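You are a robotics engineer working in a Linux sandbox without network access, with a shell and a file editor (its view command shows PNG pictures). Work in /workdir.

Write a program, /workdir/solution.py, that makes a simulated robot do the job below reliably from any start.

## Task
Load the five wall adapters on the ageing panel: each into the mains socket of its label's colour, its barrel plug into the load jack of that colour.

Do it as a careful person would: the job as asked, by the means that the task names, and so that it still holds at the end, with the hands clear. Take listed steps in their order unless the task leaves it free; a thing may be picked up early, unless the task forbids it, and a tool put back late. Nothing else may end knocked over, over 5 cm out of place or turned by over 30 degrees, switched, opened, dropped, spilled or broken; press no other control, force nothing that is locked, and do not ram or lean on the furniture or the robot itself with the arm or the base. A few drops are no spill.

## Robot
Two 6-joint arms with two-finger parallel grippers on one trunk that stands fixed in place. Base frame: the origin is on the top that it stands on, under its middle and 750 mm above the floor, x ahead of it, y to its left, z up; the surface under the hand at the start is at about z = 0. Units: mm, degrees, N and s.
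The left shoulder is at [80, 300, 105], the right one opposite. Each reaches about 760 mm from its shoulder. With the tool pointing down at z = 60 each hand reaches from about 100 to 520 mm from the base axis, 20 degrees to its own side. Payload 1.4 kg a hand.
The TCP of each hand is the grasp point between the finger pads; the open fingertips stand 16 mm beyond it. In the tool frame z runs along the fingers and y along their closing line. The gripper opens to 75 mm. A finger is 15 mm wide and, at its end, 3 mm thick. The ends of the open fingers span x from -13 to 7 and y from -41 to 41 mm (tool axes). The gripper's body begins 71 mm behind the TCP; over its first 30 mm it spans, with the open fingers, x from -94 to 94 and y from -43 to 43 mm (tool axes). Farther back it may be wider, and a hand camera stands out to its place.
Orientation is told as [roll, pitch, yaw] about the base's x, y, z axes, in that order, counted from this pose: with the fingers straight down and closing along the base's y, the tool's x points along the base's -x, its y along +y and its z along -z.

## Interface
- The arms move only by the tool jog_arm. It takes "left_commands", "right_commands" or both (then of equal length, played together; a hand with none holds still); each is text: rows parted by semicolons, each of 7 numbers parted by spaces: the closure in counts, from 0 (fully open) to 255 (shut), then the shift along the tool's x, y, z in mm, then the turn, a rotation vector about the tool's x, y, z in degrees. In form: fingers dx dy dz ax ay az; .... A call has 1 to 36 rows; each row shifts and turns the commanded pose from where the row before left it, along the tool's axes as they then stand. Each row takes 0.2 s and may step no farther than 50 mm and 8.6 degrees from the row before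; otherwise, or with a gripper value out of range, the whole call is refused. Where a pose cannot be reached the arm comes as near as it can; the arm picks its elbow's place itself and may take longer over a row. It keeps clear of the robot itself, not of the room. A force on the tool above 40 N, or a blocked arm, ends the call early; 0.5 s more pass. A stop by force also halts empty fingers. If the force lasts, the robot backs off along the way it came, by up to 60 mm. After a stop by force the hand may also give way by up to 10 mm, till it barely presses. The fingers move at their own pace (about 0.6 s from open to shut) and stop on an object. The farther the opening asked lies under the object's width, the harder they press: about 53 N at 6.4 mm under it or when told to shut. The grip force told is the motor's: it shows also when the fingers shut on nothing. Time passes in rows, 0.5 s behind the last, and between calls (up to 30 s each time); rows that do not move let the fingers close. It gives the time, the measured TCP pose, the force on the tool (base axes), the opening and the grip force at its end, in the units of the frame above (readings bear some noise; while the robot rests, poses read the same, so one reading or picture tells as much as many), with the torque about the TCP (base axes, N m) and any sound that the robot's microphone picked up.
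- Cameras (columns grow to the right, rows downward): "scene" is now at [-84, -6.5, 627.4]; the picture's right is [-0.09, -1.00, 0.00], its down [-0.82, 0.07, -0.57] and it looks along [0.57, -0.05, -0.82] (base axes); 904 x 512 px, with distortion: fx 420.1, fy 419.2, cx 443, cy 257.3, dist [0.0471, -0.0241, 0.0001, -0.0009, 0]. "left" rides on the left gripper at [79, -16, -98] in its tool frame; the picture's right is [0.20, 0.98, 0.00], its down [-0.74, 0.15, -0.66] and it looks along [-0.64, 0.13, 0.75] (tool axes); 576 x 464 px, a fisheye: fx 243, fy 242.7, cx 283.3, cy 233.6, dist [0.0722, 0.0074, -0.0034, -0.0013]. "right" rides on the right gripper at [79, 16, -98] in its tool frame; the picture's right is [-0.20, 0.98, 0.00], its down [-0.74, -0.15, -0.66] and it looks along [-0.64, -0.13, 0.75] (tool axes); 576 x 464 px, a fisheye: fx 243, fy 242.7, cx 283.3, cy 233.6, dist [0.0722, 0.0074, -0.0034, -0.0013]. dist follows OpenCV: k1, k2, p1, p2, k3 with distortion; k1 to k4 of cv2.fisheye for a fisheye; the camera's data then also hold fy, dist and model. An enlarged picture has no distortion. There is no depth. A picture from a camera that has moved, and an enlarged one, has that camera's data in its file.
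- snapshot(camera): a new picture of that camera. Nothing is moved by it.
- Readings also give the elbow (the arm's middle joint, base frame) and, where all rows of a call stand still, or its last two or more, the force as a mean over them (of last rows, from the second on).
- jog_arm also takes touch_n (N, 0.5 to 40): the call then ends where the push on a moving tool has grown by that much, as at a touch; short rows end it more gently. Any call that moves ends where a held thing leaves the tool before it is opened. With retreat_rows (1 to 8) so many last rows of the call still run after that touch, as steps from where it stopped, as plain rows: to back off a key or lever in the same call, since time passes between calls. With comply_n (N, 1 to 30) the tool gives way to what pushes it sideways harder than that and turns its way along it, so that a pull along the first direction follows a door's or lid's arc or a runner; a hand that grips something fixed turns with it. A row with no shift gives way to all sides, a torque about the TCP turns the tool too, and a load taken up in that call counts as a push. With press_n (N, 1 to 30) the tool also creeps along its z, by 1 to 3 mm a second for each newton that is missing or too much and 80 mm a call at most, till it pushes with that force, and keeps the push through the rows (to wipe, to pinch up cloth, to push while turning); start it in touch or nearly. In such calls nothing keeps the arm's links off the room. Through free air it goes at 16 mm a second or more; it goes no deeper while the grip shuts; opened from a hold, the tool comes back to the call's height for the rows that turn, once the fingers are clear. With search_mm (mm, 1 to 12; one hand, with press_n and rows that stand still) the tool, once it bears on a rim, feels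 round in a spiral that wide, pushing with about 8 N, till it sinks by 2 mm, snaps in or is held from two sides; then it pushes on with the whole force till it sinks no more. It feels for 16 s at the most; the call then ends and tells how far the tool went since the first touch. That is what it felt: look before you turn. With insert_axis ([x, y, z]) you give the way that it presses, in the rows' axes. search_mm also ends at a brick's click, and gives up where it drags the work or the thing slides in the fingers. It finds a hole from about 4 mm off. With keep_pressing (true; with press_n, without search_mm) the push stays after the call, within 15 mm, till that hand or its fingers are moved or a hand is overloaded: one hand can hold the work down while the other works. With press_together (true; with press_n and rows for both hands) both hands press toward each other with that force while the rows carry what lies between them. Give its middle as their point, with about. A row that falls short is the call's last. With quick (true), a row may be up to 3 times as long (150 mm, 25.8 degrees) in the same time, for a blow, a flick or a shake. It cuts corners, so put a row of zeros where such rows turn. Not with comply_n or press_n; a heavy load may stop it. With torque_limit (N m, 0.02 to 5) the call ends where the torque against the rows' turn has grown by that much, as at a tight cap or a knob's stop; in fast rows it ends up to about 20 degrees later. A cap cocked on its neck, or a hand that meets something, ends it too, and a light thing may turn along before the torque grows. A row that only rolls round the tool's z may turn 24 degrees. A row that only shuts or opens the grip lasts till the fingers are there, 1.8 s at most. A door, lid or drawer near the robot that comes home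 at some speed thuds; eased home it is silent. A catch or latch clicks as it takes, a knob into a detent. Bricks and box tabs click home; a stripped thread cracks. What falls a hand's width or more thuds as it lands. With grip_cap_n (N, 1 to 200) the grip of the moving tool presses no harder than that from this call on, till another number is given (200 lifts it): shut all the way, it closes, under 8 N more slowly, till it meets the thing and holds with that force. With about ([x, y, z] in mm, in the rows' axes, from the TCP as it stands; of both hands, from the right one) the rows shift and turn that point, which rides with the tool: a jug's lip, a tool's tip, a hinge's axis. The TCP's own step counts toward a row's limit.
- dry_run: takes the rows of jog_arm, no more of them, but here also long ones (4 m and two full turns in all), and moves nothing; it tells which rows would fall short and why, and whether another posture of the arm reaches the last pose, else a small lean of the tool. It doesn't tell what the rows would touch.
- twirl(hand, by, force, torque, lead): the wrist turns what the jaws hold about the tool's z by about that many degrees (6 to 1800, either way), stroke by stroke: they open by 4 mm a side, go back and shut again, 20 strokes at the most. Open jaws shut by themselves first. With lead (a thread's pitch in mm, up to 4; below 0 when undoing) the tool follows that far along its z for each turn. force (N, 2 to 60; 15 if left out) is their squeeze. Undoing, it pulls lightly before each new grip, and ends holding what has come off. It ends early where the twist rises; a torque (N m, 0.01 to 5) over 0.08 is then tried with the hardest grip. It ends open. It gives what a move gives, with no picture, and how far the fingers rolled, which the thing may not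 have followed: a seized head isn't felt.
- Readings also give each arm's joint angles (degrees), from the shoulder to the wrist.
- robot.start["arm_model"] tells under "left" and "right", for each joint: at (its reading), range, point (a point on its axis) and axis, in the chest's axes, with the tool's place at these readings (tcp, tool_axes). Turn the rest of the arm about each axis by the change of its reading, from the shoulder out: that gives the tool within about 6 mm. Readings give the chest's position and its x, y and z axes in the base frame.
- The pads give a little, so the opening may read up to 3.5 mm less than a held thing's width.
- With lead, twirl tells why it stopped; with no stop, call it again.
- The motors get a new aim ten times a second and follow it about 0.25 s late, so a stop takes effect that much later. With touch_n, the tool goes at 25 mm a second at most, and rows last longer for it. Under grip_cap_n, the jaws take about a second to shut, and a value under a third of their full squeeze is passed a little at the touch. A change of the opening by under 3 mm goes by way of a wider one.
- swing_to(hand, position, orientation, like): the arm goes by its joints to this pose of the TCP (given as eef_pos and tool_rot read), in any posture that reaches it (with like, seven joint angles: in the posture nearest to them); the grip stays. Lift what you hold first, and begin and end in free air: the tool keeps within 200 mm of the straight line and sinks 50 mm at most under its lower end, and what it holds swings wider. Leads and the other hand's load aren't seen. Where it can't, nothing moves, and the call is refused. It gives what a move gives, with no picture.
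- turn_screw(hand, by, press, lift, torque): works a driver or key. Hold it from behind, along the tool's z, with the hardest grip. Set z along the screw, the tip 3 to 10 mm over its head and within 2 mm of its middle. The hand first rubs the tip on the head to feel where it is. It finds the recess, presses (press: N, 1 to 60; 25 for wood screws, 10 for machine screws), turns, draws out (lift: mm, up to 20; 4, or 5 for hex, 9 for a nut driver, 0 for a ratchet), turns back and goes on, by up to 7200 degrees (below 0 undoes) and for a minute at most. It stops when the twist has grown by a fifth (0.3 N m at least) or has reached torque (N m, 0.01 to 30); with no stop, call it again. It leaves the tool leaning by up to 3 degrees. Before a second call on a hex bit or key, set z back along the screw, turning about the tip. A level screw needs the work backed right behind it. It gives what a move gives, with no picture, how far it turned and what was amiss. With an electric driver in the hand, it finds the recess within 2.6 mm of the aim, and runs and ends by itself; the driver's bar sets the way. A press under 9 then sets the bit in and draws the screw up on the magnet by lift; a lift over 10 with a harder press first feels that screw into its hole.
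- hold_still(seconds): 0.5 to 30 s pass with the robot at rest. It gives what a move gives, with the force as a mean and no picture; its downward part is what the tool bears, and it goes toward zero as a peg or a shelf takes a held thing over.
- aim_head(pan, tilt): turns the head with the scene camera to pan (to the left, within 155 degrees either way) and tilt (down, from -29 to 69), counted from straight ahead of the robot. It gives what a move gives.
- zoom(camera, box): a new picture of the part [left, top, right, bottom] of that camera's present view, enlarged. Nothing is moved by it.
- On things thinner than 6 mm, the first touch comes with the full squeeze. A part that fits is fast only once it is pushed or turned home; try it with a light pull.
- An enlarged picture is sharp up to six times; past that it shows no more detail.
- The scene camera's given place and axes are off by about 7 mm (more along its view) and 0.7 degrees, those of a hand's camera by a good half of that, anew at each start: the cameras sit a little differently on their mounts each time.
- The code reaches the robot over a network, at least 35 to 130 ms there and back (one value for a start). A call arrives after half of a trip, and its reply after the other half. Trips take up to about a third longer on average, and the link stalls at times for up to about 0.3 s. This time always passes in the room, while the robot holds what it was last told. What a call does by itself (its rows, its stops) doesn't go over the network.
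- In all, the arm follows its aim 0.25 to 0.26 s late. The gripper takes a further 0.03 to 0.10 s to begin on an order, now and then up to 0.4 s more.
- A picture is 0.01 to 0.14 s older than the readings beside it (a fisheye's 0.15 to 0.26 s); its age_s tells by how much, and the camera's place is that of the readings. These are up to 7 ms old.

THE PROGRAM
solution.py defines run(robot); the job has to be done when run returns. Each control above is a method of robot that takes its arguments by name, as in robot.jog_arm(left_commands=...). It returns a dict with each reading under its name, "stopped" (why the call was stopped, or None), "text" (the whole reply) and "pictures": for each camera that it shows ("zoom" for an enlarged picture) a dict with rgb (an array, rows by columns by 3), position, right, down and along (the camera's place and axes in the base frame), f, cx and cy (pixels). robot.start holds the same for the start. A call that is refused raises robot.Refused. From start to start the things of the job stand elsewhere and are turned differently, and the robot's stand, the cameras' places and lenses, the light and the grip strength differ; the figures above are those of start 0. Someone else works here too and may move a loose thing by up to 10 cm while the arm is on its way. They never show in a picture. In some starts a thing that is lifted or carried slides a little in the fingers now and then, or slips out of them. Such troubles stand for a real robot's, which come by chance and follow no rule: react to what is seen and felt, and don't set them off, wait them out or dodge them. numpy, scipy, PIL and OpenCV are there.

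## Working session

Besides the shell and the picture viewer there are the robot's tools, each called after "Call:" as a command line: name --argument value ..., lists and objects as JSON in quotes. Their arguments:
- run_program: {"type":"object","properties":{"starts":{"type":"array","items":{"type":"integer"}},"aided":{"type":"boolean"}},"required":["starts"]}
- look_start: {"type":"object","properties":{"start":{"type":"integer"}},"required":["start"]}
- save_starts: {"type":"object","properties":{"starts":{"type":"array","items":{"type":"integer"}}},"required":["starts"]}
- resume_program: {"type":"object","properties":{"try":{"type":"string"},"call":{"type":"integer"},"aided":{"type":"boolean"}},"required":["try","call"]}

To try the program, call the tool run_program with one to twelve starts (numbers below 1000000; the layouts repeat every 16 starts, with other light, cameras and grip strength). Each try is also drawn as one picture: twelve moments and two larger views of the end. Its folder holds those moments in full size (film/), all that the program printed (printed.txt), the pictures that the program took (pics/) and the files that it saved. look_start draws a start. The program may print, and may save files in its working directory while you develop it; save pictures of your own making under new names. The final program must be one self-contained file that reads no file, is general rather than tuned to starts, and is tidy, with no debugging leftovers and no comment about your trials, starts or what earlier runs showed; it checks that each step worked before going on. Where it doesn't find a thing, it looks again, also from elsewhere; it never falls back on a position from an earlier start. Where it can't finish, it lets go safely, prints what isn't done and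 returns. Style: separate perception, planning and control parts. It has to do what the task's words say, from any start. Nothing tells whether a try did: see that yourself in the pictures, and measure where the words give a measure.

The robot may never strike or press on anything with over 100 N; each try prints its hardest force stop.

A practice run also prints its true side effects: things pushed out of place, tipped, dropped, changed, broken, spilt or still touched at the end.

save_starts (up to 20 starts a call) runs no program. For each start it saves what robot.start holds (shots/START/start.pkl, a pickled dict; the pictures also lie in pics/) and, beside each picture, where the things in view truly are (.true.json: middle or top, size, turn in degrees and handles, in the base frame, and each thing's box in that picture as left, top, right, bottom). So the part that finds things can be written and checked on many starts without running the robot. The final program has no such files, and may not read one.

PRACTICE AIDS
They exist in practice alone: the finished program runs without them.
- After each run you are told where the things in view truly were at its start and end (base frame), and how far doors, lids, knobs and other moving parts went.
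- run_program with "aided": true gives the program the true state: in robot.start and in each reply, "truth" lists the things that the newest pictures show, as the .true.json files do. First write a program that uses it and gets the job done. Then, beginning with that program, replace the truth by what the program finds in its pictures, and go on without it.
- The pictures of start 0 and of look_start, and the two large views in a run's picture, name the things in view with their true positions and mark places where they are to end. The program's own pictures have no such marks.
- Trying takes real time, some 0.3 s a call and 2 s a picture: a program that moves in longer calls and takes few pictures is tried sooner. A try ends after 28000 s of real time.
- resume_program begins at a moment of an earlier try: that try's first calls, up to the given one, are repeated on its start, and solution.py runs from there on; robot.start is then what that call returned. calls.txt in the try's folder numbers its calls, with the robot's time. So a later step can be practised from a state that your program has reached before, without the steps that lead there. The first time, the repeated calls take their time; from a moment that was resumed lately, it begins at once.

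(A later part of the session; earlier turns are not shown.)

View /workdir/work/a.png

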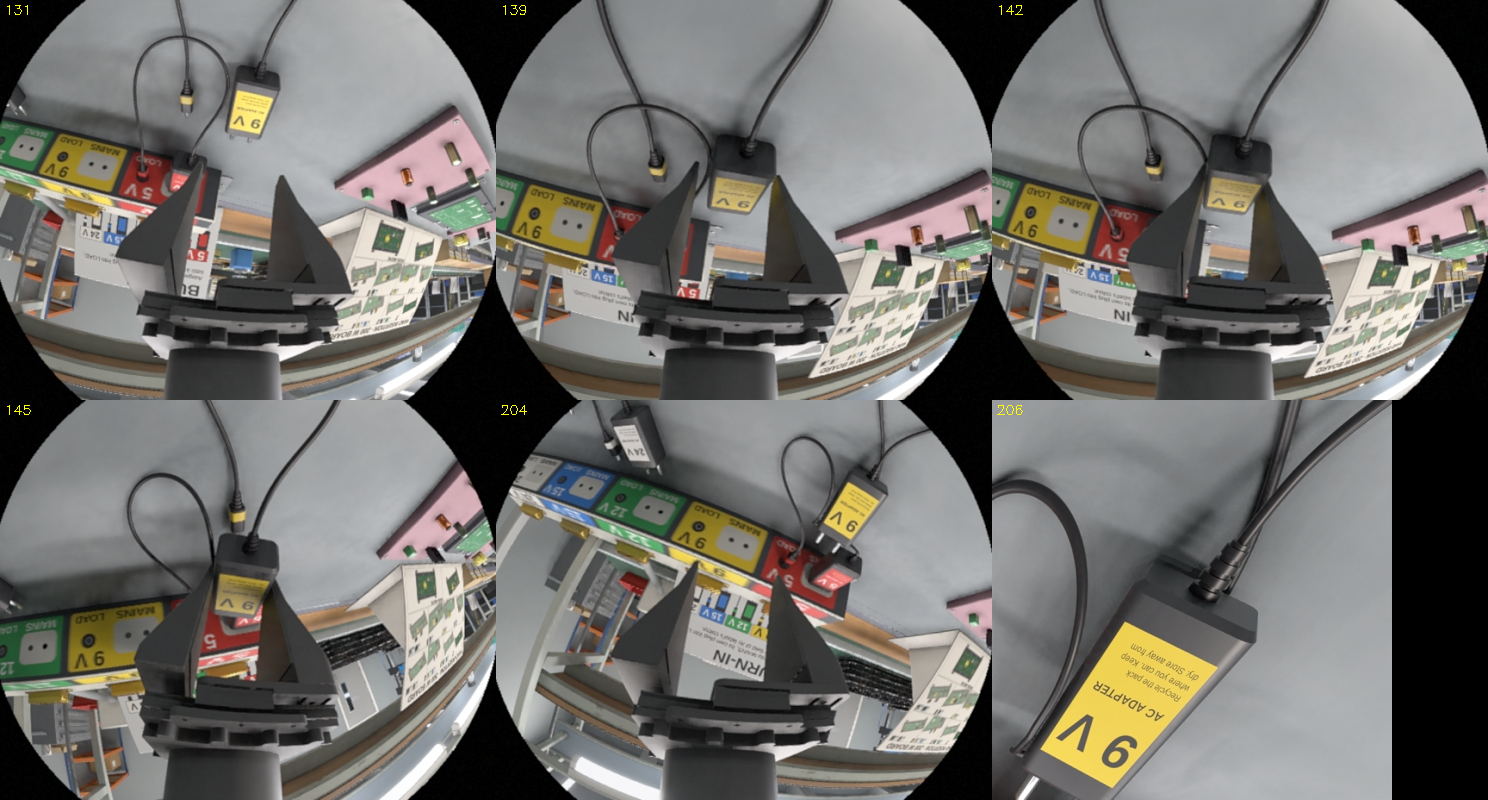

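View /workdir/work/b.png

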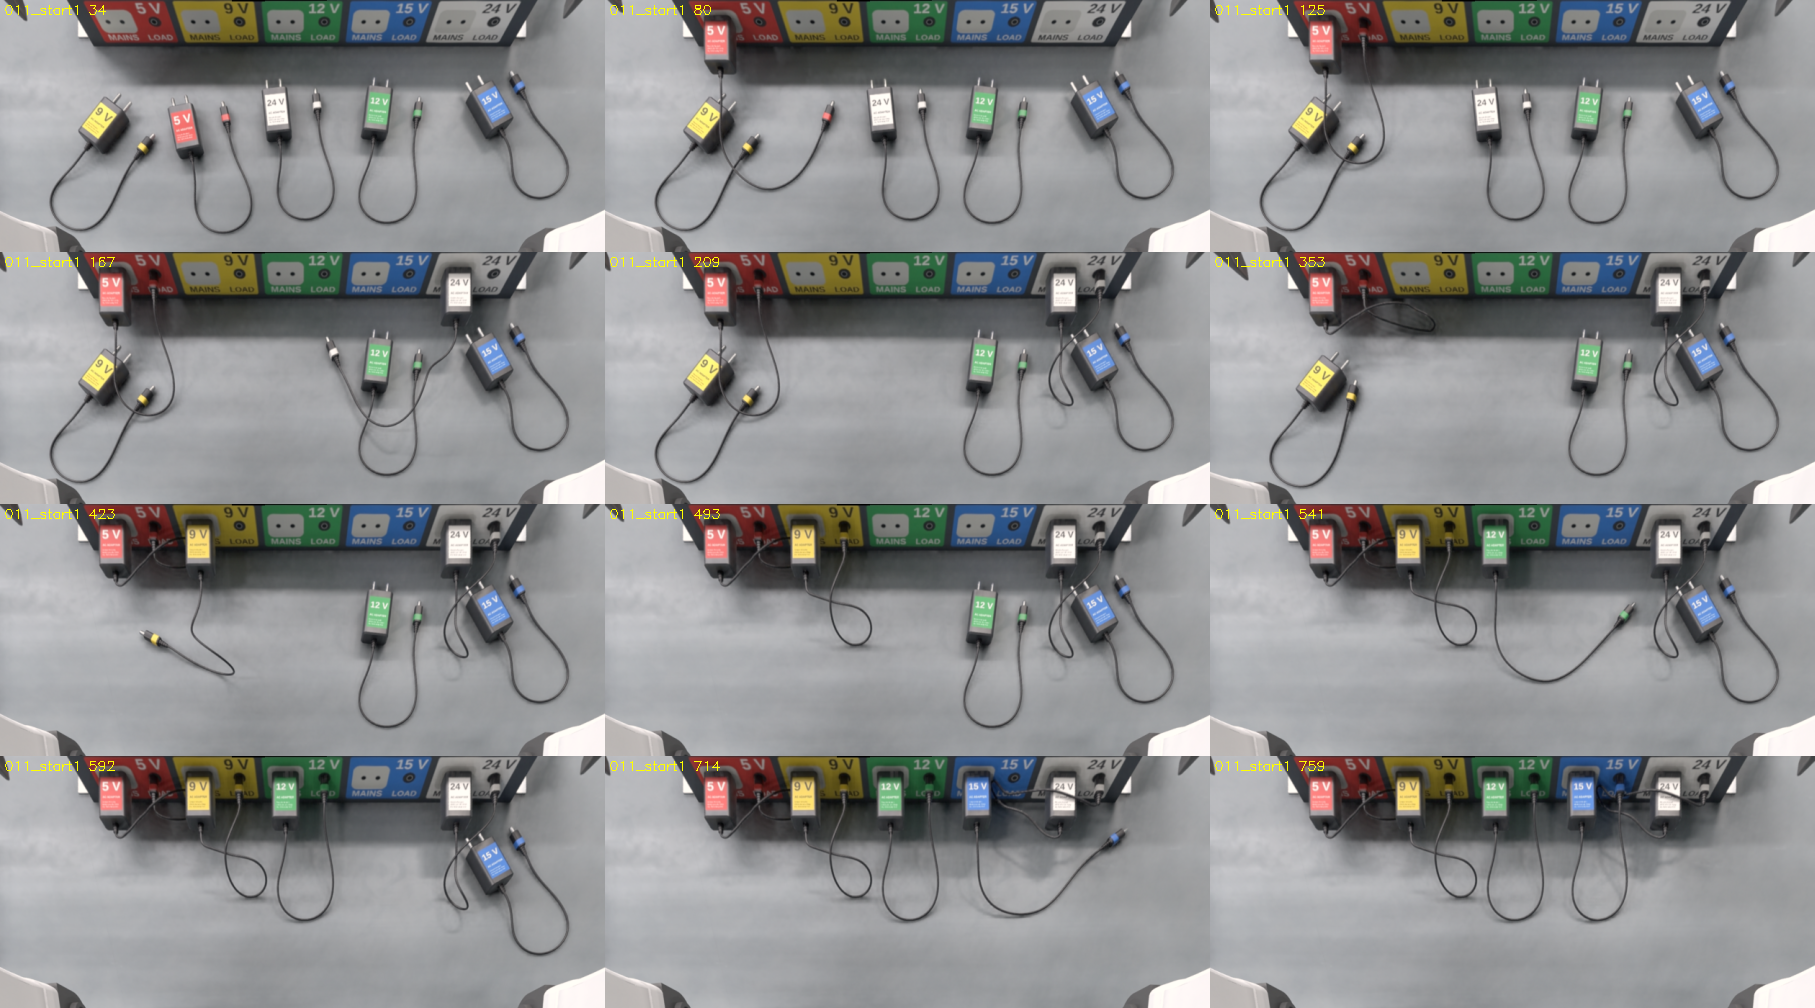

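```bash
cd /workdir; ls; ls work work/src; wc -l work/src/*.py; cat work/src/a_geometry.py work/src/b_pictures.py
```

```text
pics
runs
shots
solution.py
start0
work
work:
__pycache__
a.png
an4.pkl
an4.py
an6.pkl
an6.py
an6b.pkl
an6b.py
an6c.py
an6d.py
b.png
ba.pkl
ba.py
build.py
dev.py
dev_solution.py
ed.py
final.py
geo.py
kin.py
lib.py
m0.png
m1.png
m2.png
m3.png
mont.py
plot.py
plug.pkl
prog.py
proxy.py
show.py
src
t_det.py
t_fing.py
t_fing2.py
t_plan.py
t_plug.py
t_plug2.py
t_scene.py
tops.py

work/src:
a_geometry.py
b_pictures.py
c_parts.py
d_scene.py
e_plan.py
f_control.py
g_skills.py
h_job.py
  129 work/src/a_geometry.py
  276 work/src/b_pictures.py
  164 work/src/c_parts.py
   38 work/src/d_scene.py
  203 work/src/e_plan.py
  270 work/src/f_control.py
  173 work/src/g_skills.py
   64 work/src/h_job.py
 1317 total
"""Load five wall adapters, and their barrel plugs, on the ageing panel.

The arms' own readings are centimetres off and the holes leave about a millimetre, so everything is
measured against the panel. Poses are 4 x 4 matrices in the bench frame: its origin lies on the
bench under the middle of the panel's face, x runs into the panel, y to the left and z up.
Units are mm, degrees and N.
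"""
import contextlib
import copy
import functools
import itertools
from dataclasses import dataclass

import cv2
import numpy as np
from numpy.linalg import inv, norm
from scipy.spatial.transform import Rotation


# ==================================================================================================
# Geometry
# ==================================================================================================

X, Y, Z = np.eye(3)


def pose_at(position, roll=0.0, pitch=0.0, yaw=0.0):
    pose = np.eye(4)
    pose[:3, :3] = Rotation.from_euler("xyz", [roll, pitch, yaw], degrees=True).as_matrix()
    pose[:3, 3] = position
    return pose


def angles_of(pose):
    return Rotation.from_matrix(pose[:3, :3]).as_euler("xyz", degrees=True)


def from_twist(twist):
    """The pose for a shift and a rotation vector."""
    pose = np.eye(4)
    pose[:3, :3] = cv2.Rodrigues(np.radians(twist[3:]))[0]
    pose[:3, 3] = twist[:3]
    return pose


def twist_between(start, end):
    """The shift and rotation vector that lead from one pose to another, in the first one's axes."""
    step = inv(start) @ end
    return np.r_[step[:3, 3], Rotation.from_matrix(step[:3, :3]).as_rotvec(degrees=True)]


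def blend(start, end, share):
    return start @ from_twist(share * twist_between(start, end))


def shifted(pose, shift):
    pose = pose.copy()
    pose[:3, 3] += shift
    return pose


def carry_points(pose, points):
    return np.asarray(points, float) @ pose[:3, :3].T + pose[:3, 3]


def lattice(*axes):
    return np.array(list(itertools.product(*axes)), float)


def ramp(value, low, high):
    return np.clip((value - low) / (high - low), 0.0, 1.0)


# ==================================================================================================
# The things of the job
# ==================================================================================================

COLOURS = ("red", "yellow", "green", "blue", "white")  # the panel's fields, from left to right
SOCKET_PITCH = 114.0
SOCKET_HEIGHT = 42.0
PRINT_PITCH = 113.25  # the printed fields lie a little closer together than the sockets
PANEL_HEIGHT = 78.0
PANEL_HALF_LENGTH = 295.0
BENCH_LOW, BENCH_HIGH = (-340, -480), (20, 480)  # the stretch of bench in front of the panel


@dataclass(frozen=True)
class Kind:
    """A part's shape. Its frame lies on its axis at the colour mark; x points to the contacts."""
    name: str
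    half_width: float
    half_height: float
    tail: float      # x at which the lead leaves
    rear: float      # x at which the body begins
    face: float      # x of the panel when the part is home
    tip: float       # x of the panel when the contacts just touch it
    socket_y: float  # its socket, from the middle of the field
    pinch: tuple     # where the fingertips' lowest corner goes
    tilt: float      # the hand's lean that keeps the flared fingers off the panel
    pushes: tuple    # the forces that are tried, one after the other, to snap it home


ADAPTER = Kind("adapter", 18.0, 13.0, -43.0, -31.0, 32.0, 51.0, 22.0, (-6.0, 0.0, -6.0), 25.0, (24, 29, 34))
PLUG = Kind("barrel plug", 5.5, 5.5, -19.0, -7.5, 17.3, 26.8, -30.0, (-4.0, 0.0, -4.2), 30.0, (13, 17, 22))


@dataclass(frozen=True)
class Part:
    colour: str
    kind: Kind

    def __str__(self):
        return f"{self.colour} {self.kind.name}"

    @property
    def seat(self):
        """Its pose when it is pushed home."""
        y = (2 - COLOURS.index(self.colour)) * SOCKET_PITCH + self.kind.socket_y
        return pose_at([-self.kind.face, y, SOCKET_HEIGHT])

    @property
    def partner(self):
        """The part at the other end of its lead."""
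        return Part(self.colour, PLUG if self.kind is ADAPTER else ADAPTER)


PARTS = [Part(colour, kind) for kind in (ADAPTER, PLUG) for colour in COLOURS]


# ==================================================================================================
# Perception: pictures
# ==================================================================================================

class Picture:
    """A camera picture with its lens, and the camera's pose as far as it is known."""

    def __init__(self, data, balance):
        self.rgb = cv2.GaussianBlur(data["rgb"] * balance.astype(np.float32), (0, 0), 0.7)
        self.size = np.array(self.rgb.shape[1::-1])
        self.focal = np.array([data["f"], data.get("fy", data["f"])])
        self.centre = np.array([data["cx"], data["cy"]])
        self.model, self.dist = data.get("model"), data.get("dist")
        self.pose = pose_at(data["position"])
        axes = np.column_stack([data["right"], data["down"], data["along"]])
        self.pose[:3, :3] = Rotation.from_matrix(axes).as_matrix()

    def seen_from(self, pose):
        other = copy.copy(self)
        other.pose = pose
        return other

    def through_lens(self, local):
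        """Pixels of points that are given in the camera's own axes."""
        if self.model == "fisheye":
            radius = np.maximum(norm(local[..., :2], axis=-1), 1e-9)
            angle = np.arctan2(radius, local[..., 2])
            bend = np.polyval(np.r_[self.dist[::-1], 1.0], np.minimum(angle, 1.5) ** 2)
            flat = local[..., :2] * (angle * bend / radius)[..., None]
        else:
            flat = local[..., :2] / np.maximum(local[..., 2:], 1e-3)
            if self.model == "radial":
                square = np.minimum((flat ** 2).sum(-1, keepdims=True), 2.5)
                flat = flat * (1 + square * (self.dist[0] + square * self.dist[1]))
        return flat * self.focal + self.centre

    def project(self, points):
        return self.through_lens(carry_points(inv(self.pose), points))

    def holds(self, pixels, margin=3):
        inside = np.all((pixels > margin) & (pixels < self.size - 1 - margin), axis=-1)
        if self.model == "fisheye":
            inside &= norm(pixels - self.centre, axis=-1) < 0.49 * self.size[0]
        return inside

    def box_around(self, points, least):
        """The box [left, top, right, bottom] that holds the points, or None if they aren't in view."""
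        pixels = self.project(points)
        middle = (pixels.min(0) + pixels.max(0)) / 2
        half = np.maximum(np.ptp(pixels, axis=0), least) / 2
        low, high = np.maximum(middle - half, 0), np.minimum(middle + half, self.size)
        return [int(v) for v in (*low, *high)] if np.all(high - low > 20) else None


def white_balance(rgb):
    """Gains that make a picture's prevailing colour, the bench's, grey."""
    pixels = rgb.reshape(-1, 3)[::7].astype(float)
    pixels = pixels[pixels.min(1) > 40]
    return 1 / np.median(pixels / pixels.mean(1, keepdims=True), axis=0)


def sample(image, pixels, smoothness=cv2.INTER_LINEAR):
    """The image's values at an array of pixel positions; zero outside it."""
    count, row = pixels[..., 0].size, 1024
    grid = np.resize(pixels.astype(np.float32), (count // row + 1, row, 2))
    values = cv2.remap(image, grid, None, smoothness).reshape(-1, *image.shape[2:])
    return values[:count].reshape(pixels.shape[:-1] + image.shape[2:])


def colourfulness(rgb, colour):
    """How surely each pixel has this colour, from 0 to 1; any neutral pixel passes for white."""
    red, green, blue = np.moveaxis(rgb / (rgb.sum(-1, keepdims=True) + 25), -1, 0)
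    excess = {"red": red - green - np.maximum(green - blue, 0),
              "yellow": np.minimum(red, green) - blue - 0.5 * abs(red - green),
              "green": green - np.maximum(red, blue),
              "blue": np.minimum(blue - green, (blue - red) / 2)}
    if colour == "white":
        return 1 - ramp(np.max(list(excess.values()), axis=0), 0.04, 0.09)
    return ramp(excess[colour], 0.03, 0.12)


# ==================================================================================================
# Perception: fitting known outlines to the edges in pictures
# ==================================================================================================

PAINT = {"red": (1, -0.7, -0.3), "yellow": (0.5, 0.5, -1), "green": (-0.7, 1, -0.3),
         "blue": (-1, 0, 1), "white": (0.3, 0.4, 0.3)}  # mixes of R, G and B that rise with a colour


def edge(start, end, inward, colour, count):
    """Points of an outline: each with its edge's direction, the way into the colour and the paint."""
    along = np.subtract(end, start) / norm(np.subtract(end, start))
    return [(point, along, inward, PAINT[colour]) for point in np.linspace(start, end, count)]


def rectangle(middle, across, along, colour, corner, counts):
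    """The outline of a coloured rectangle with the given half sides, short of its corners."""
    rows = []
    for out, side, count in ((across, along, counts[0]), (along, across, counts[1])):
        reach = side * (1 - corner / norm(side))
        for sign in (1, -1):
            rim = middle + sign * out
            rows += edge(rim - reach, rim + reach, -sign * out / norm(out), colour, count)
    return rows


def carry_outline(pose, outline):
    moved = outline.copy()
    moved[:, :3] = outline[:, :3] @ pose[:3, :3].T
    moved[:, 0] += pose[:3, 3]
    return moved


@dataclass
class Fit:
    pose: np.ndarray
    matched: int  # outline points that lie on an edge in the last picture
    share: float  # their share of the points in view


def find_edges(picture, outline, reach):
    """Looks across each outline point, up to reach mm, for the edge at which its paint begins.

    Gives the edges' pixels, their normals, the pixels per mm and a weight, 0 where none is found.
    """
    points, along, inward, paint = np.moveaxis(outline, 1, 0)
    pixels = picture.project(points)
    tangent = picture.project(points + 0.1 * along) - pixels
    tangent /= norm(tangent, axis=1, keepdims=True) + 1e-12
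    normal = tangent[:, ::-1] * [-1, 1]
    normal *= np.sign(((picture.project(points + 0.1 * inward) - pixels) * normal).sum(1))[:, None]
    scale = picture.focal[0] / norm(points - picture.pose[:3, 3], axis=1)
    window = np.clip(reach * scale, 1.5, 60)

    steps = np.arange(-np.ceil(window.max()) - 1, np.ceil(window.max()) + 1.1, 0.5)
    line = pixels[:, None] + steps[:, None] * normal[:, None]
    spacing = np.clip(0.15 * scale, 1, 2)[:, None, None] * tangent[:, None]
    colours = np.mean([sample(picture.rgb, line + k * spacing, cv2.INTER_CUBIC) for k in (-1, 0, 1)], 0)
    profile = (colours * paint[:, None]).sum(-1)
    slope, steps = profile[:, 2:] - profile[:, :-2], steps[1:-1]
    nearness = np.maximum(1 - 0.6 * (steps / window[:, None]) ** 2, 0)
    peak = np.clip((slope * nearness).argmax(1), 1, len(steps) - 2)
    before, top, after = (slope[np.arange(len(peak)), peak + k] for k in (-1, 0, 1))
    offset = steps[peak] + 0.25 * (before - after) / np.minimum(before - 2 * top + after, -1e-6)
    found = picture.holds(pixels) & (top > 4) & (top >= before) & (top >= after)
    weight = np.where(found, ramp(top, 2, 12), 0)
    return pixels + np.where(found, offset, 0)[:, None] * normal, normal, scale, weight


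def fit_outline(pictures, outline, guess, spread, reaches):
    """The pose that lays the outline on the pictures' edges.

    spread tells how far the guess may be off along and about each of its own axes.
    """
    stiffness = np.diag(1 / np.square(spread))
    twist = np.zeros(6)

    def misses(trial):
        points = carry_points(guess @ from_twist(trial), outline[:, 0])
        pixels = np.concatenate([picture.project(points) for picture in pictures])
        return ((pixels - edges) * normal).sum(1)

    for reach in reaches:
        placed = carry_outline(guess @ from_twist(twist), outline)
        found = [find_edges(picture, placed, reach) for picture in pictures]
        edges, normal, scale, weight = (np.concatenate(column) for column in zip(*found))
        noise = np.maximum(0.4, 0.1 * scale)
        for tolerance in (0.6, 0.3, 0.15):
            miss = misses(twist)
            slopes = np.column_stack([(misses(twist + 0.01 * e) - miss) / 0.01 for e in np.eye(6)])
            trust = weight / noise ** 2 / (1 + (miss / np.maximum(tolerance * reach * scale, noise)) ** 2)
            weighted = slopes.T * trust
            twist -= np.linalg.solve(weighted @ slopes + stiffness, weighted @ miss + stiffness @ twist)

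    pose = guess @ from_twist(twist)
    matched = int(((weight > 0) & (abs(misses(twist)) < 2.5 * noise))[-len(outline):].sum())
    in_view = pictures[-1].holds(pictures[-1].project(carry_points(pose, outline[:, 0]))).sum()
    return Fit(pose, matched, matched / max(in_view, 1))


# ==================================================================================================
# Perception: where a camera stands, from the panel's print; where the fingers are, from their outline
# ==================================================================================================

def field_middle(colour):
    return (2 - COLOURS.index(colour)) * PRINT_PITCH - 0.15


def panel_outline():
    rows = []
    for colour in COLOURS:
        middle = np.array([0, field_middle(colour), SOCKET_HEIGHT])
        rows += rectangle(middle - 1.68 * Z, 51.83 * Y, 31.8 * Z, colour, 6, (10, 16))
        rows += rectangle(middle + [20.89, 0, 36.16], 51.83 * Y, 14.41 * X, colour, 6, (4, 10))
        for angle in np.radians(np.arange(0, 360, 30)):
            out = np.array([0, np.cos(angle), np.sin(angle)])
            rows.append((middle + [0, -29.71, -0.09] + 7.97 * out, np.cross(X, out), out, PAINT[colour]))
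    return np.array(rows, float)


PANEL_OUTLINE = panel_outline()
FIELD_PAINTED = np.vstack([lattice([0], [-45, -11], [28, 42]), lattice([0], [0, 20, 40], [65]),
                           lattice([20], [-40, 40], [PANEL_HEIGHT])])
FIELD_BARE = np.vstack([lattice([0], [-56, 56], [25, 55]), lattice([0], [-29, 8, 35], [42]),
                        lattice([0], [-30, 30], [3, PANEL_HEIGHT])])


def best_panel_view(picture, cameras):
    """Of these camera poses, the one from which the coloured fields fall where the picture has them."""
    soft = cv2.GaussianBlur(picture.rgb, (0, 0), 1.5)
    to_camera = inv(np.array(cameras))
    score = 0
    for colour in COLOURS[:4]:
        likeness = cv2.GaussianBlur(colourfulness(soft, colour), (0, 0), 1.5)
        for points, sign in ((FIELD_PAINTED, 1), (FIELD_BARE, -1)):
            local = (points + field_middle(colour) * Y) @ to_camera[:, :3, :3].transpose(0, 2, 1)
            score += sign * sample(likeness, picture.through_lens(local + to_camera[:, None, :3, 3])).mean(1)
    return cameras[int(np.argmax(score))]


def locate_camera(pictures, guess, spread, reaches):
    """The pose of the camera that took the pictures, or None if too little of the panel shows."""
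    fit = fit_outline([picture.seen_from(np.eye(4)) for picture in pictures],
                      carry_outline(inv(guess), PANEL_OUTLINE), np.eye(4), np.repeat(spread, 3), reaches)
    trace("fix", fit.matched, round(fit.share, 2))
    return guess @ inv(fit.pose) if fit.matched >= 70 and fit.share > 0.3 else None


def search_scene_camera(picture):
    """Finds the panel anywhere on the bench in a picture whose pose is given in the base frame."""
    panel = pose_at([450, 0, 0])
    for shifts, turns in ((np.arange(-200, 201, 10), np.arange(-12, 13, 3)), (np.arange(-12, 13, 3), np.arange(-3, 3.1))):
        steps = [from_twist([x, y, 0, 0, 0, turn]) for x, y, turn in lattice(shifts, shifts, turns)]
        camera = best_panel_view(picture, inv(panel @ np.array(steps)) @ picture.pose)
        panel = picture.pose @ inv(camera)
    return locate_camera([picture], camera, (15, 1.5), (8, 5, 3))


def search_hand_camera(picture, guess):
    """Locates a hand camera whose guessed pose may be many degrees off."""
    for turns, rolls, depths in ((np.arange(-15, 15.1, 1.5), (-8, -4, 0, 4, 8), (-20, 0, 20)),
                                 (np.arange(-2, 2.1, 0.5), (-3, -1.5, 0, 1.5, 3), (-12, -6, 0, 6, 12))):
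        steps = [from_twist(twist) for twist in lattice([0], [0], depths, turns, turns, rolls)]
        guess = best_panel_view(picture, guess @ np.array(steps))
    return locate_camera([picture], guess, (30, 8), (8, 6, 4, 2, 1))


FINGER_CORNER = np.array([6.5, 0.0, 15.5])  # the fingertips' corner on the camera's side, in tool axes


def finger_outline(width):
    rows = []
    for side in (1, -1):
        pad, out = side * width / 2 * Y, side * Y
        rows += edge(pad + [-5, 0, 12.5], pad + [-22, 0, -10], -X, "white", 12)
        rows += edge(pad + 2.9 * out + [7, 0, 12], pad + 6.4 * out + [7, 0, -9], out, "white", 12)
        rows += edge(pad + out + FINGER_CORNER, pad + 1.6 * out + FINGER_CORNER, X + Z, "white", 6)
    return np.array(rows, float)


def locate_fingers(pictures, mount, width):
    """The camera's true place in the tool frame, from pictures of the open fingers on changing ground."""
    backdrop = pictures[0].seen_from(mount)
    brightest = np.max([picture.rgb.max(-1) for picture in pictures], axis=0)
    backdrop.rgb = np.dstack([70 * np.log(np.clip(brightest, 10, 0.75 * np.median(brightest)))] * 3)
    outline = finger_outline(width)
    shifts = lattice(np.arange(-12, 12.1), np.arange(-12, 12.1), np.arange(-12, 13, 3)) @ mount[:3, :3].T
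    outside, inside = (sample(backdrop.rgb[..., 0],
                              backdrop.project(outline[:, 0] + depth * outline[:, 2] + shifts[:, None]))
                       for depth in (1.5, -1.5))
    guess = pose_at(shifts[np.minimum(outside - inside, 35).mean(1).argmax()])
    fit = fit_outline([backdrop], outline, guess, (5, 5, 5, 0.3, 0.3, 0.3), (2, 1.5, 1))
    trace("fingers", round(fit.share, 2), twist_between(np.eye(4), fit.pose))
    return inv(fit.pose) @ mount if fit.share > 0.6 else None
```

```bash
cd /workdir; cat work/src/c_parts.py work/src/d_scene.py
```

```text
# ==================================================================================================
# Perception: adapters and barrel plugs
# ==================================================================================================

def ring_section(count):
    """Points round a plug's ring, a square with well rounded corners, and their normals."""
    angles = np.linspace(0, 2 * np.pi, count, endpoint=False)
    rays = np.column_stack([0 * angles, np.sin(angles), np.cos(angles)])
    points = 5.6 * rays / norm(rays, 4, axis=1, keepdims=True)
    return points, points ** 3 / norm(points ** 3, axis=1, keepdims=True)


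def mark_outline(part, eye, held):
    """The outline of an adapter's label, or of as much of a plug's ring as shows from the eye."""
    if part.kind is ADAPTER:
        return np.array(rectangle(13.15 * Z, 14 * Y, 21 * X, part.colour, 1.5, (20, 14)), float)
    toward = eye * (Y + Z) / norm(eye[1:])
    rows = [(point + 4 * end * X, np.cross(X, normal), -end * X, PAINT[part.colour])
            for point, normal in zip(*ring_section(60)) for end in (1, -1)
            if normal @ toward > 0.35 and point[2] > (5.3 if held else -2)]
    if not held:
        points = ring_section(180)[0]
        for out in (np.cross(X, toward), np.cross(toward, X)):
            brow = points[(points @ out).argmax()]
            rows += edge(brow - 3 * X, brow + 3 * X, -out, part.colour, 6)
    return np.array(rows, float)


def fit_part(picture, part, guess, spread, trials=np.zeros((1, 6)), held=False):
    """The best fit of the part's mark, begun from the guess as changed by each of the trial twists."""
    outline = mark_outline(part, (inv(guess) @ picture.pose)[:3, 3], held)
    reaches = (3, 2, 1) if part.kind is ADAPTER else (1.2, 0.8) if held else (2.5, 1.5, 1)
    fits = [fit_outline([picture], outline, guess @ from_twist(trial), spread, reaches) for trial in trials]
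    return max(fits, key=lambda fit: fit.share - 0.004 * norm(twist_between(guess, fit.pose)))


class TopView:
    """Pictures taken from one place, laid out on a level plane at one pixel a millimetre."""

    def __init__(self, pictures, low, high, height):
        self.eye, self.low, self.height = pictures[0].pose[:3, 3], np.asarray(low, float), height
        xs, ys = np.meshgrid(np.arange(low[0], high[0]), np.arange(low[1], high[1]))
        plane = np.dstack([xs, ys, np.full(xs.shape, height)])
        self.rgb = np.zeros(plane.shape, np.float32)
        self.free = np.zeros(xs.shape, np.uint8)
        for picture in pictures:
            pixels = picture.project(plane)
            shown = picture.holds(pixels, 1)
            density = picture.focal[0] / norm(plane.mean((0, 1)) - self.eye)
            colours = sample(cv2.GaussianBlur(picture.rgb, (0, 0), 0.3 * density), pixels)
            overlap = shown & (self.free > 0)
            exposure = self.rgb[overlap].mean() / colours[overlap].mean() if overlap.any() else 1
            self.rgb[shown], self.free[shown] = exposure * colours[shown], 1
        self.shade = np.log(np.maximum(self.rgb.max(-1), 0) + 8)
        self.cover(lattice([0, 100], [-PANEL_HALF_LENGTH - 25, PANEL_HALF_LENGTH + 25], [0, 30]))

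    def project(self, points):
        rays = points - self.eye
        return self.eye[:2] + rays[..., :2] * (self.height - self.eye[2]) / np.minimum(rays[..., 2:], -5) - self.low

    def cover(self, corners):
        """Rules out what lies behind a body with these corners."""
        cv2.fillConvexPoly(self.free, cv2.convexHull(self.project(corners).astype(np.int32)), 0)

    def relief(self, sort, size):
        """By how much things narrower than size stand out from what lies round them."""
        return cv2.morphologyEx(self.shade, sort, cv2.getStructuringElement(cv2.MORPH_ELLIPSE, (size, size)))

    def likeness(self, colour, size):
        likeness = colourfulness(self.rgb, colour) * self.free
        if colour == "white":
            bench = cv2.medianBlur((self.shade * 40).astype(np.uint8), 91) / np.float32(40)
            likeness *= ramp(self.shade - bench, -0.1, 0.45)
            likeness *= ramp(self.relief(cv2.MORPH_TOPHAT, size + 12), 0.2, 0.7)
        return likeness.astype(np.float32)

    def spots(self, likeness, size, count):
        """The middles of the most telling patches of about this size."""
        soft = cv2.GaussianBlur(likeness, (0, 0), size / 3)
        peaks = (soft >= cv2.dilate(soft, np.ones((size, size), np.uint8))) & (soft > 0.15)
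        rows, columns = np.nonzero(peaks)
        order = np.argsort(-soft[rows, columns])[:count]
        return np.column_stack([columns, rows])[order] + self.low


def lead_beyond(thread, start, height):
    """How surely a lead runs on, away from the part's middle, from this x; it may bend to either side."""
    steps = np.array([2.0, 7, 12, 17])
    courses = [np.column_stack([start + np.sign(start) * steps, slope * (steps + 3), np.full(4, height)])
               for slope in np.linspace(-0.45, 0.45, 7)]
    return ramp(thread(np.vstack(courses)), 0.1, 0.6).reshape(-1, len(courses), len(steps)).mean(-1).max(-1)


def adapter_score(mark, shade, thread):
    """A label with large type at its front, on a dark body that has a lead behind."""
    label = np.vstack([lattice([-18, -9, 0, 9, 18], [-12, 12], [13]), lattice([-8, 1, 18.5], [-5, 5], [13])])
    body = lattice([-25, 25], [-11, -4, 4, 11], [13])
    beside = lattice([-16, -5, 5, 16], [-16.5, 16.5], [13])
    large_type = lattice([6, 9, 12, 15], np.linspace(-10, 10, 9), [13])
    small_type = large_type * [-1, 1, 1] - 3 * X
    shape = mark(label).mean(-1) - mark(np.vstack([body, beside])).mean(-1)
    contrast = ramp(shade(label).mean(-1) - shade(body).mean(-1), -0.2, 0.6)
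    type_ahead = sum(layer(large_type).std(-1) - layer(small_type).std(-1) for layer in (mark, shade))
    heading = ramp(type_ahead, -0.15, 0.15) + lead_beyond(thread, ADAPTER.tail, -3)
    return shape * contrast * (0.7 + 0.15 * heading)


def plug_score(mark, shade, thread):
    """A ring with a thick dark body ahead of it, and a slim tail and a lead behind."""
    ring = lattice([-2.5, 0, 2.5], [-3, 0, 3], [5.5])
    body = lattice([7, 10.5, 14], [-3.5, 0, 3.5], [5])
    tail = lattice([-18, -14, -10], [0], [1])
    beside = np.vstack([lattice([6, 12], [-9, 9], [1]), lattice([-19, -15], [-7, 7], [0])])
    dark = shade(np.vstack([body, tail])).mean(-1, keepdims=True)
    shape = mark(ring).mean(-1) - mark(np.vstack([body, tail, lattice([0], [-11, 11], [1])])).mean(-1)
    contrast = ramp(shade(ring) - dark, 0, 1.2).mean(-1) + ramp(shade(beside) - dark, 0, 0.9).mean(-1)
    return shape * (0.4 + 0.3 * contrast) * (0.55 + 0.45 * lead_beyond(thread, -PLUG.tip, -2))


def detect(view, part):
    """The rough pose of a part that lies level with its mark in the view's plane, or None."""
    score, size = (adapter_score, 25) if part.kind is ADAPTER else (plug_score, 7)
    layers = view.likeness(part.colour, size), view.shade, view.relief(cv2.MORPH_BLACKHAT, 9)
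    spots = view.spots(layers[0], size, 20 if part.colour == "white" else 4)
    if not len(spots):
        return None
    height = view.height - part.kind.half_height
    places = np.column_stack([spots, np.zeros(len(spots))])

    def probe(layer, points):
        flat = (places[:, :1] + 1j * places[:, 1:2]
                + np.exp(1j * np.radians(places[:, 2:])) * (points[:, 0] + 1j * points[:, 1]))
        heights = np.broadcast_to(height + points[:, 2], flat.shape)
        return sample(layer, view.project(np.dstack([flat.real, flat.imag, heights])))

    for shifts, turns in ((np.linspace(-0.24, 0.24, 5) * size, np.arange(-180, 180, 12)),
                          ((-1.5, 0, 1.5), (-6, 0, 6)), ((-0.7, 0, 0.7), (-4, -2, 0, 2, 4))):
        places = (places[:, None] + lattice(shifts, shifts, turns)).reshape(-1, 3)
        scores = score(*(functools.partial(probe, layer) for layer in layers))
        places = places[np.argsort(-scores)[:40]]
    x, y, yaw = places[0]
    trace("detect", str(part), places[0], round(float(scores.max()), 2))
    return pose_at([x, y, height], yaw=yaw) if scores.max() > 0.42 else None


def body_corners(kind, pose, margin=0.0):
    return carry_points(pose, lattice([kind.rear - margin, kind.face + margin],
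                                      np.array([-1, 1]) * (kind.half_width + margin),
                                      [-kind.half_height, kind.half_height]))


def detect_parts(pictures, parts, known, low, high):
    """Rough poses of those parts that show between two corners on the bench; known ones are ruled out."""
    found = {}
    for kind in (ADAPTER, PLUG):
        wanted = [part for part in parts if part.kind is kind]
        if wanted:
            view = TopView(pictures, low, high, 2 * kind.half_height)
            for other, pose in {**known, **found}.items():
                view.cover(body_corners(other.kind, pose))
            found.update({part: pose for part in wanted if (pose := detect(view, part)) is not None})
    return found


class SceneCamera:
    """The camera on the head: it finds the panel, and gives the overview of the bench."""

    def __init__(self, robot):
        self.robot = robot
        self.balance = white_balance(robot.start["pictures"]["scene"]["rgb"])
        self.view = self.bench_from_base = None

    def aim(self, pan, tilt):
        """Turns the head and looks for the panel; tells whether it is there."""
        self.robot.aim_head(pan=pan, tilt=tilt)
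        self.robot.hold_still(seconds=0.5)
        picture = Picture(self.robot.snapshot(camera="scene")["pictures"]["scene"], self.balance)
        camera = search_scene_camera(picture)
        if camera is not None:
            self.view = picture.seen_from(camera)
            camera = locate_camera(self.close_ups([0, 40], [-290, 0, 290], PANEL_HEIGHT), camera, (10, 1), (4, 2, 1))
        if camera is None:
            return False
        self.view.pose = camera
        panel, eye = picture.pose @ inv(camera), picture.pose[:3, 3]
        on_bench = eye + (panel[:3, 3] - eye) * eye[2] / (eye[2] - panel[2, 3])
        self.bench_from_base = inv(pose_at(on_bench, yaw=angles_of(panel)[2]))
        return True

    def close_ups(self, xs, ys, height):
        """Enlarged pictures of the strips of bench between these ys."""
        boxes = [self.view.box_around(lattice(xs, [a - 10, b + 10], [0, height]), 60) for a, b in zip(ys, ys[1:])]
        replies = [self.robot.zoom(camera="scene", box=box) for box in boxes if box]
        return [Picture(reply["pictures"]["zoom"], self.balance).seen_from(self.view.pose) for reply in replies]

    def survey(self, parts, known):
        """Rough poses of those of the parts that it sees lying on the bench."""
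        pictures = self.close_ups([BENCH_LOW[0] + 30, 10], np.linspace(BENCH_LOW[1], BENCH_HIGH[1], 4), 60)
        trace("@", "survey", self.view.pose, self.balance, known)
        return detect_parts(pictures, parts, known, BENCH_LOW, BENCH_HIGH)
```

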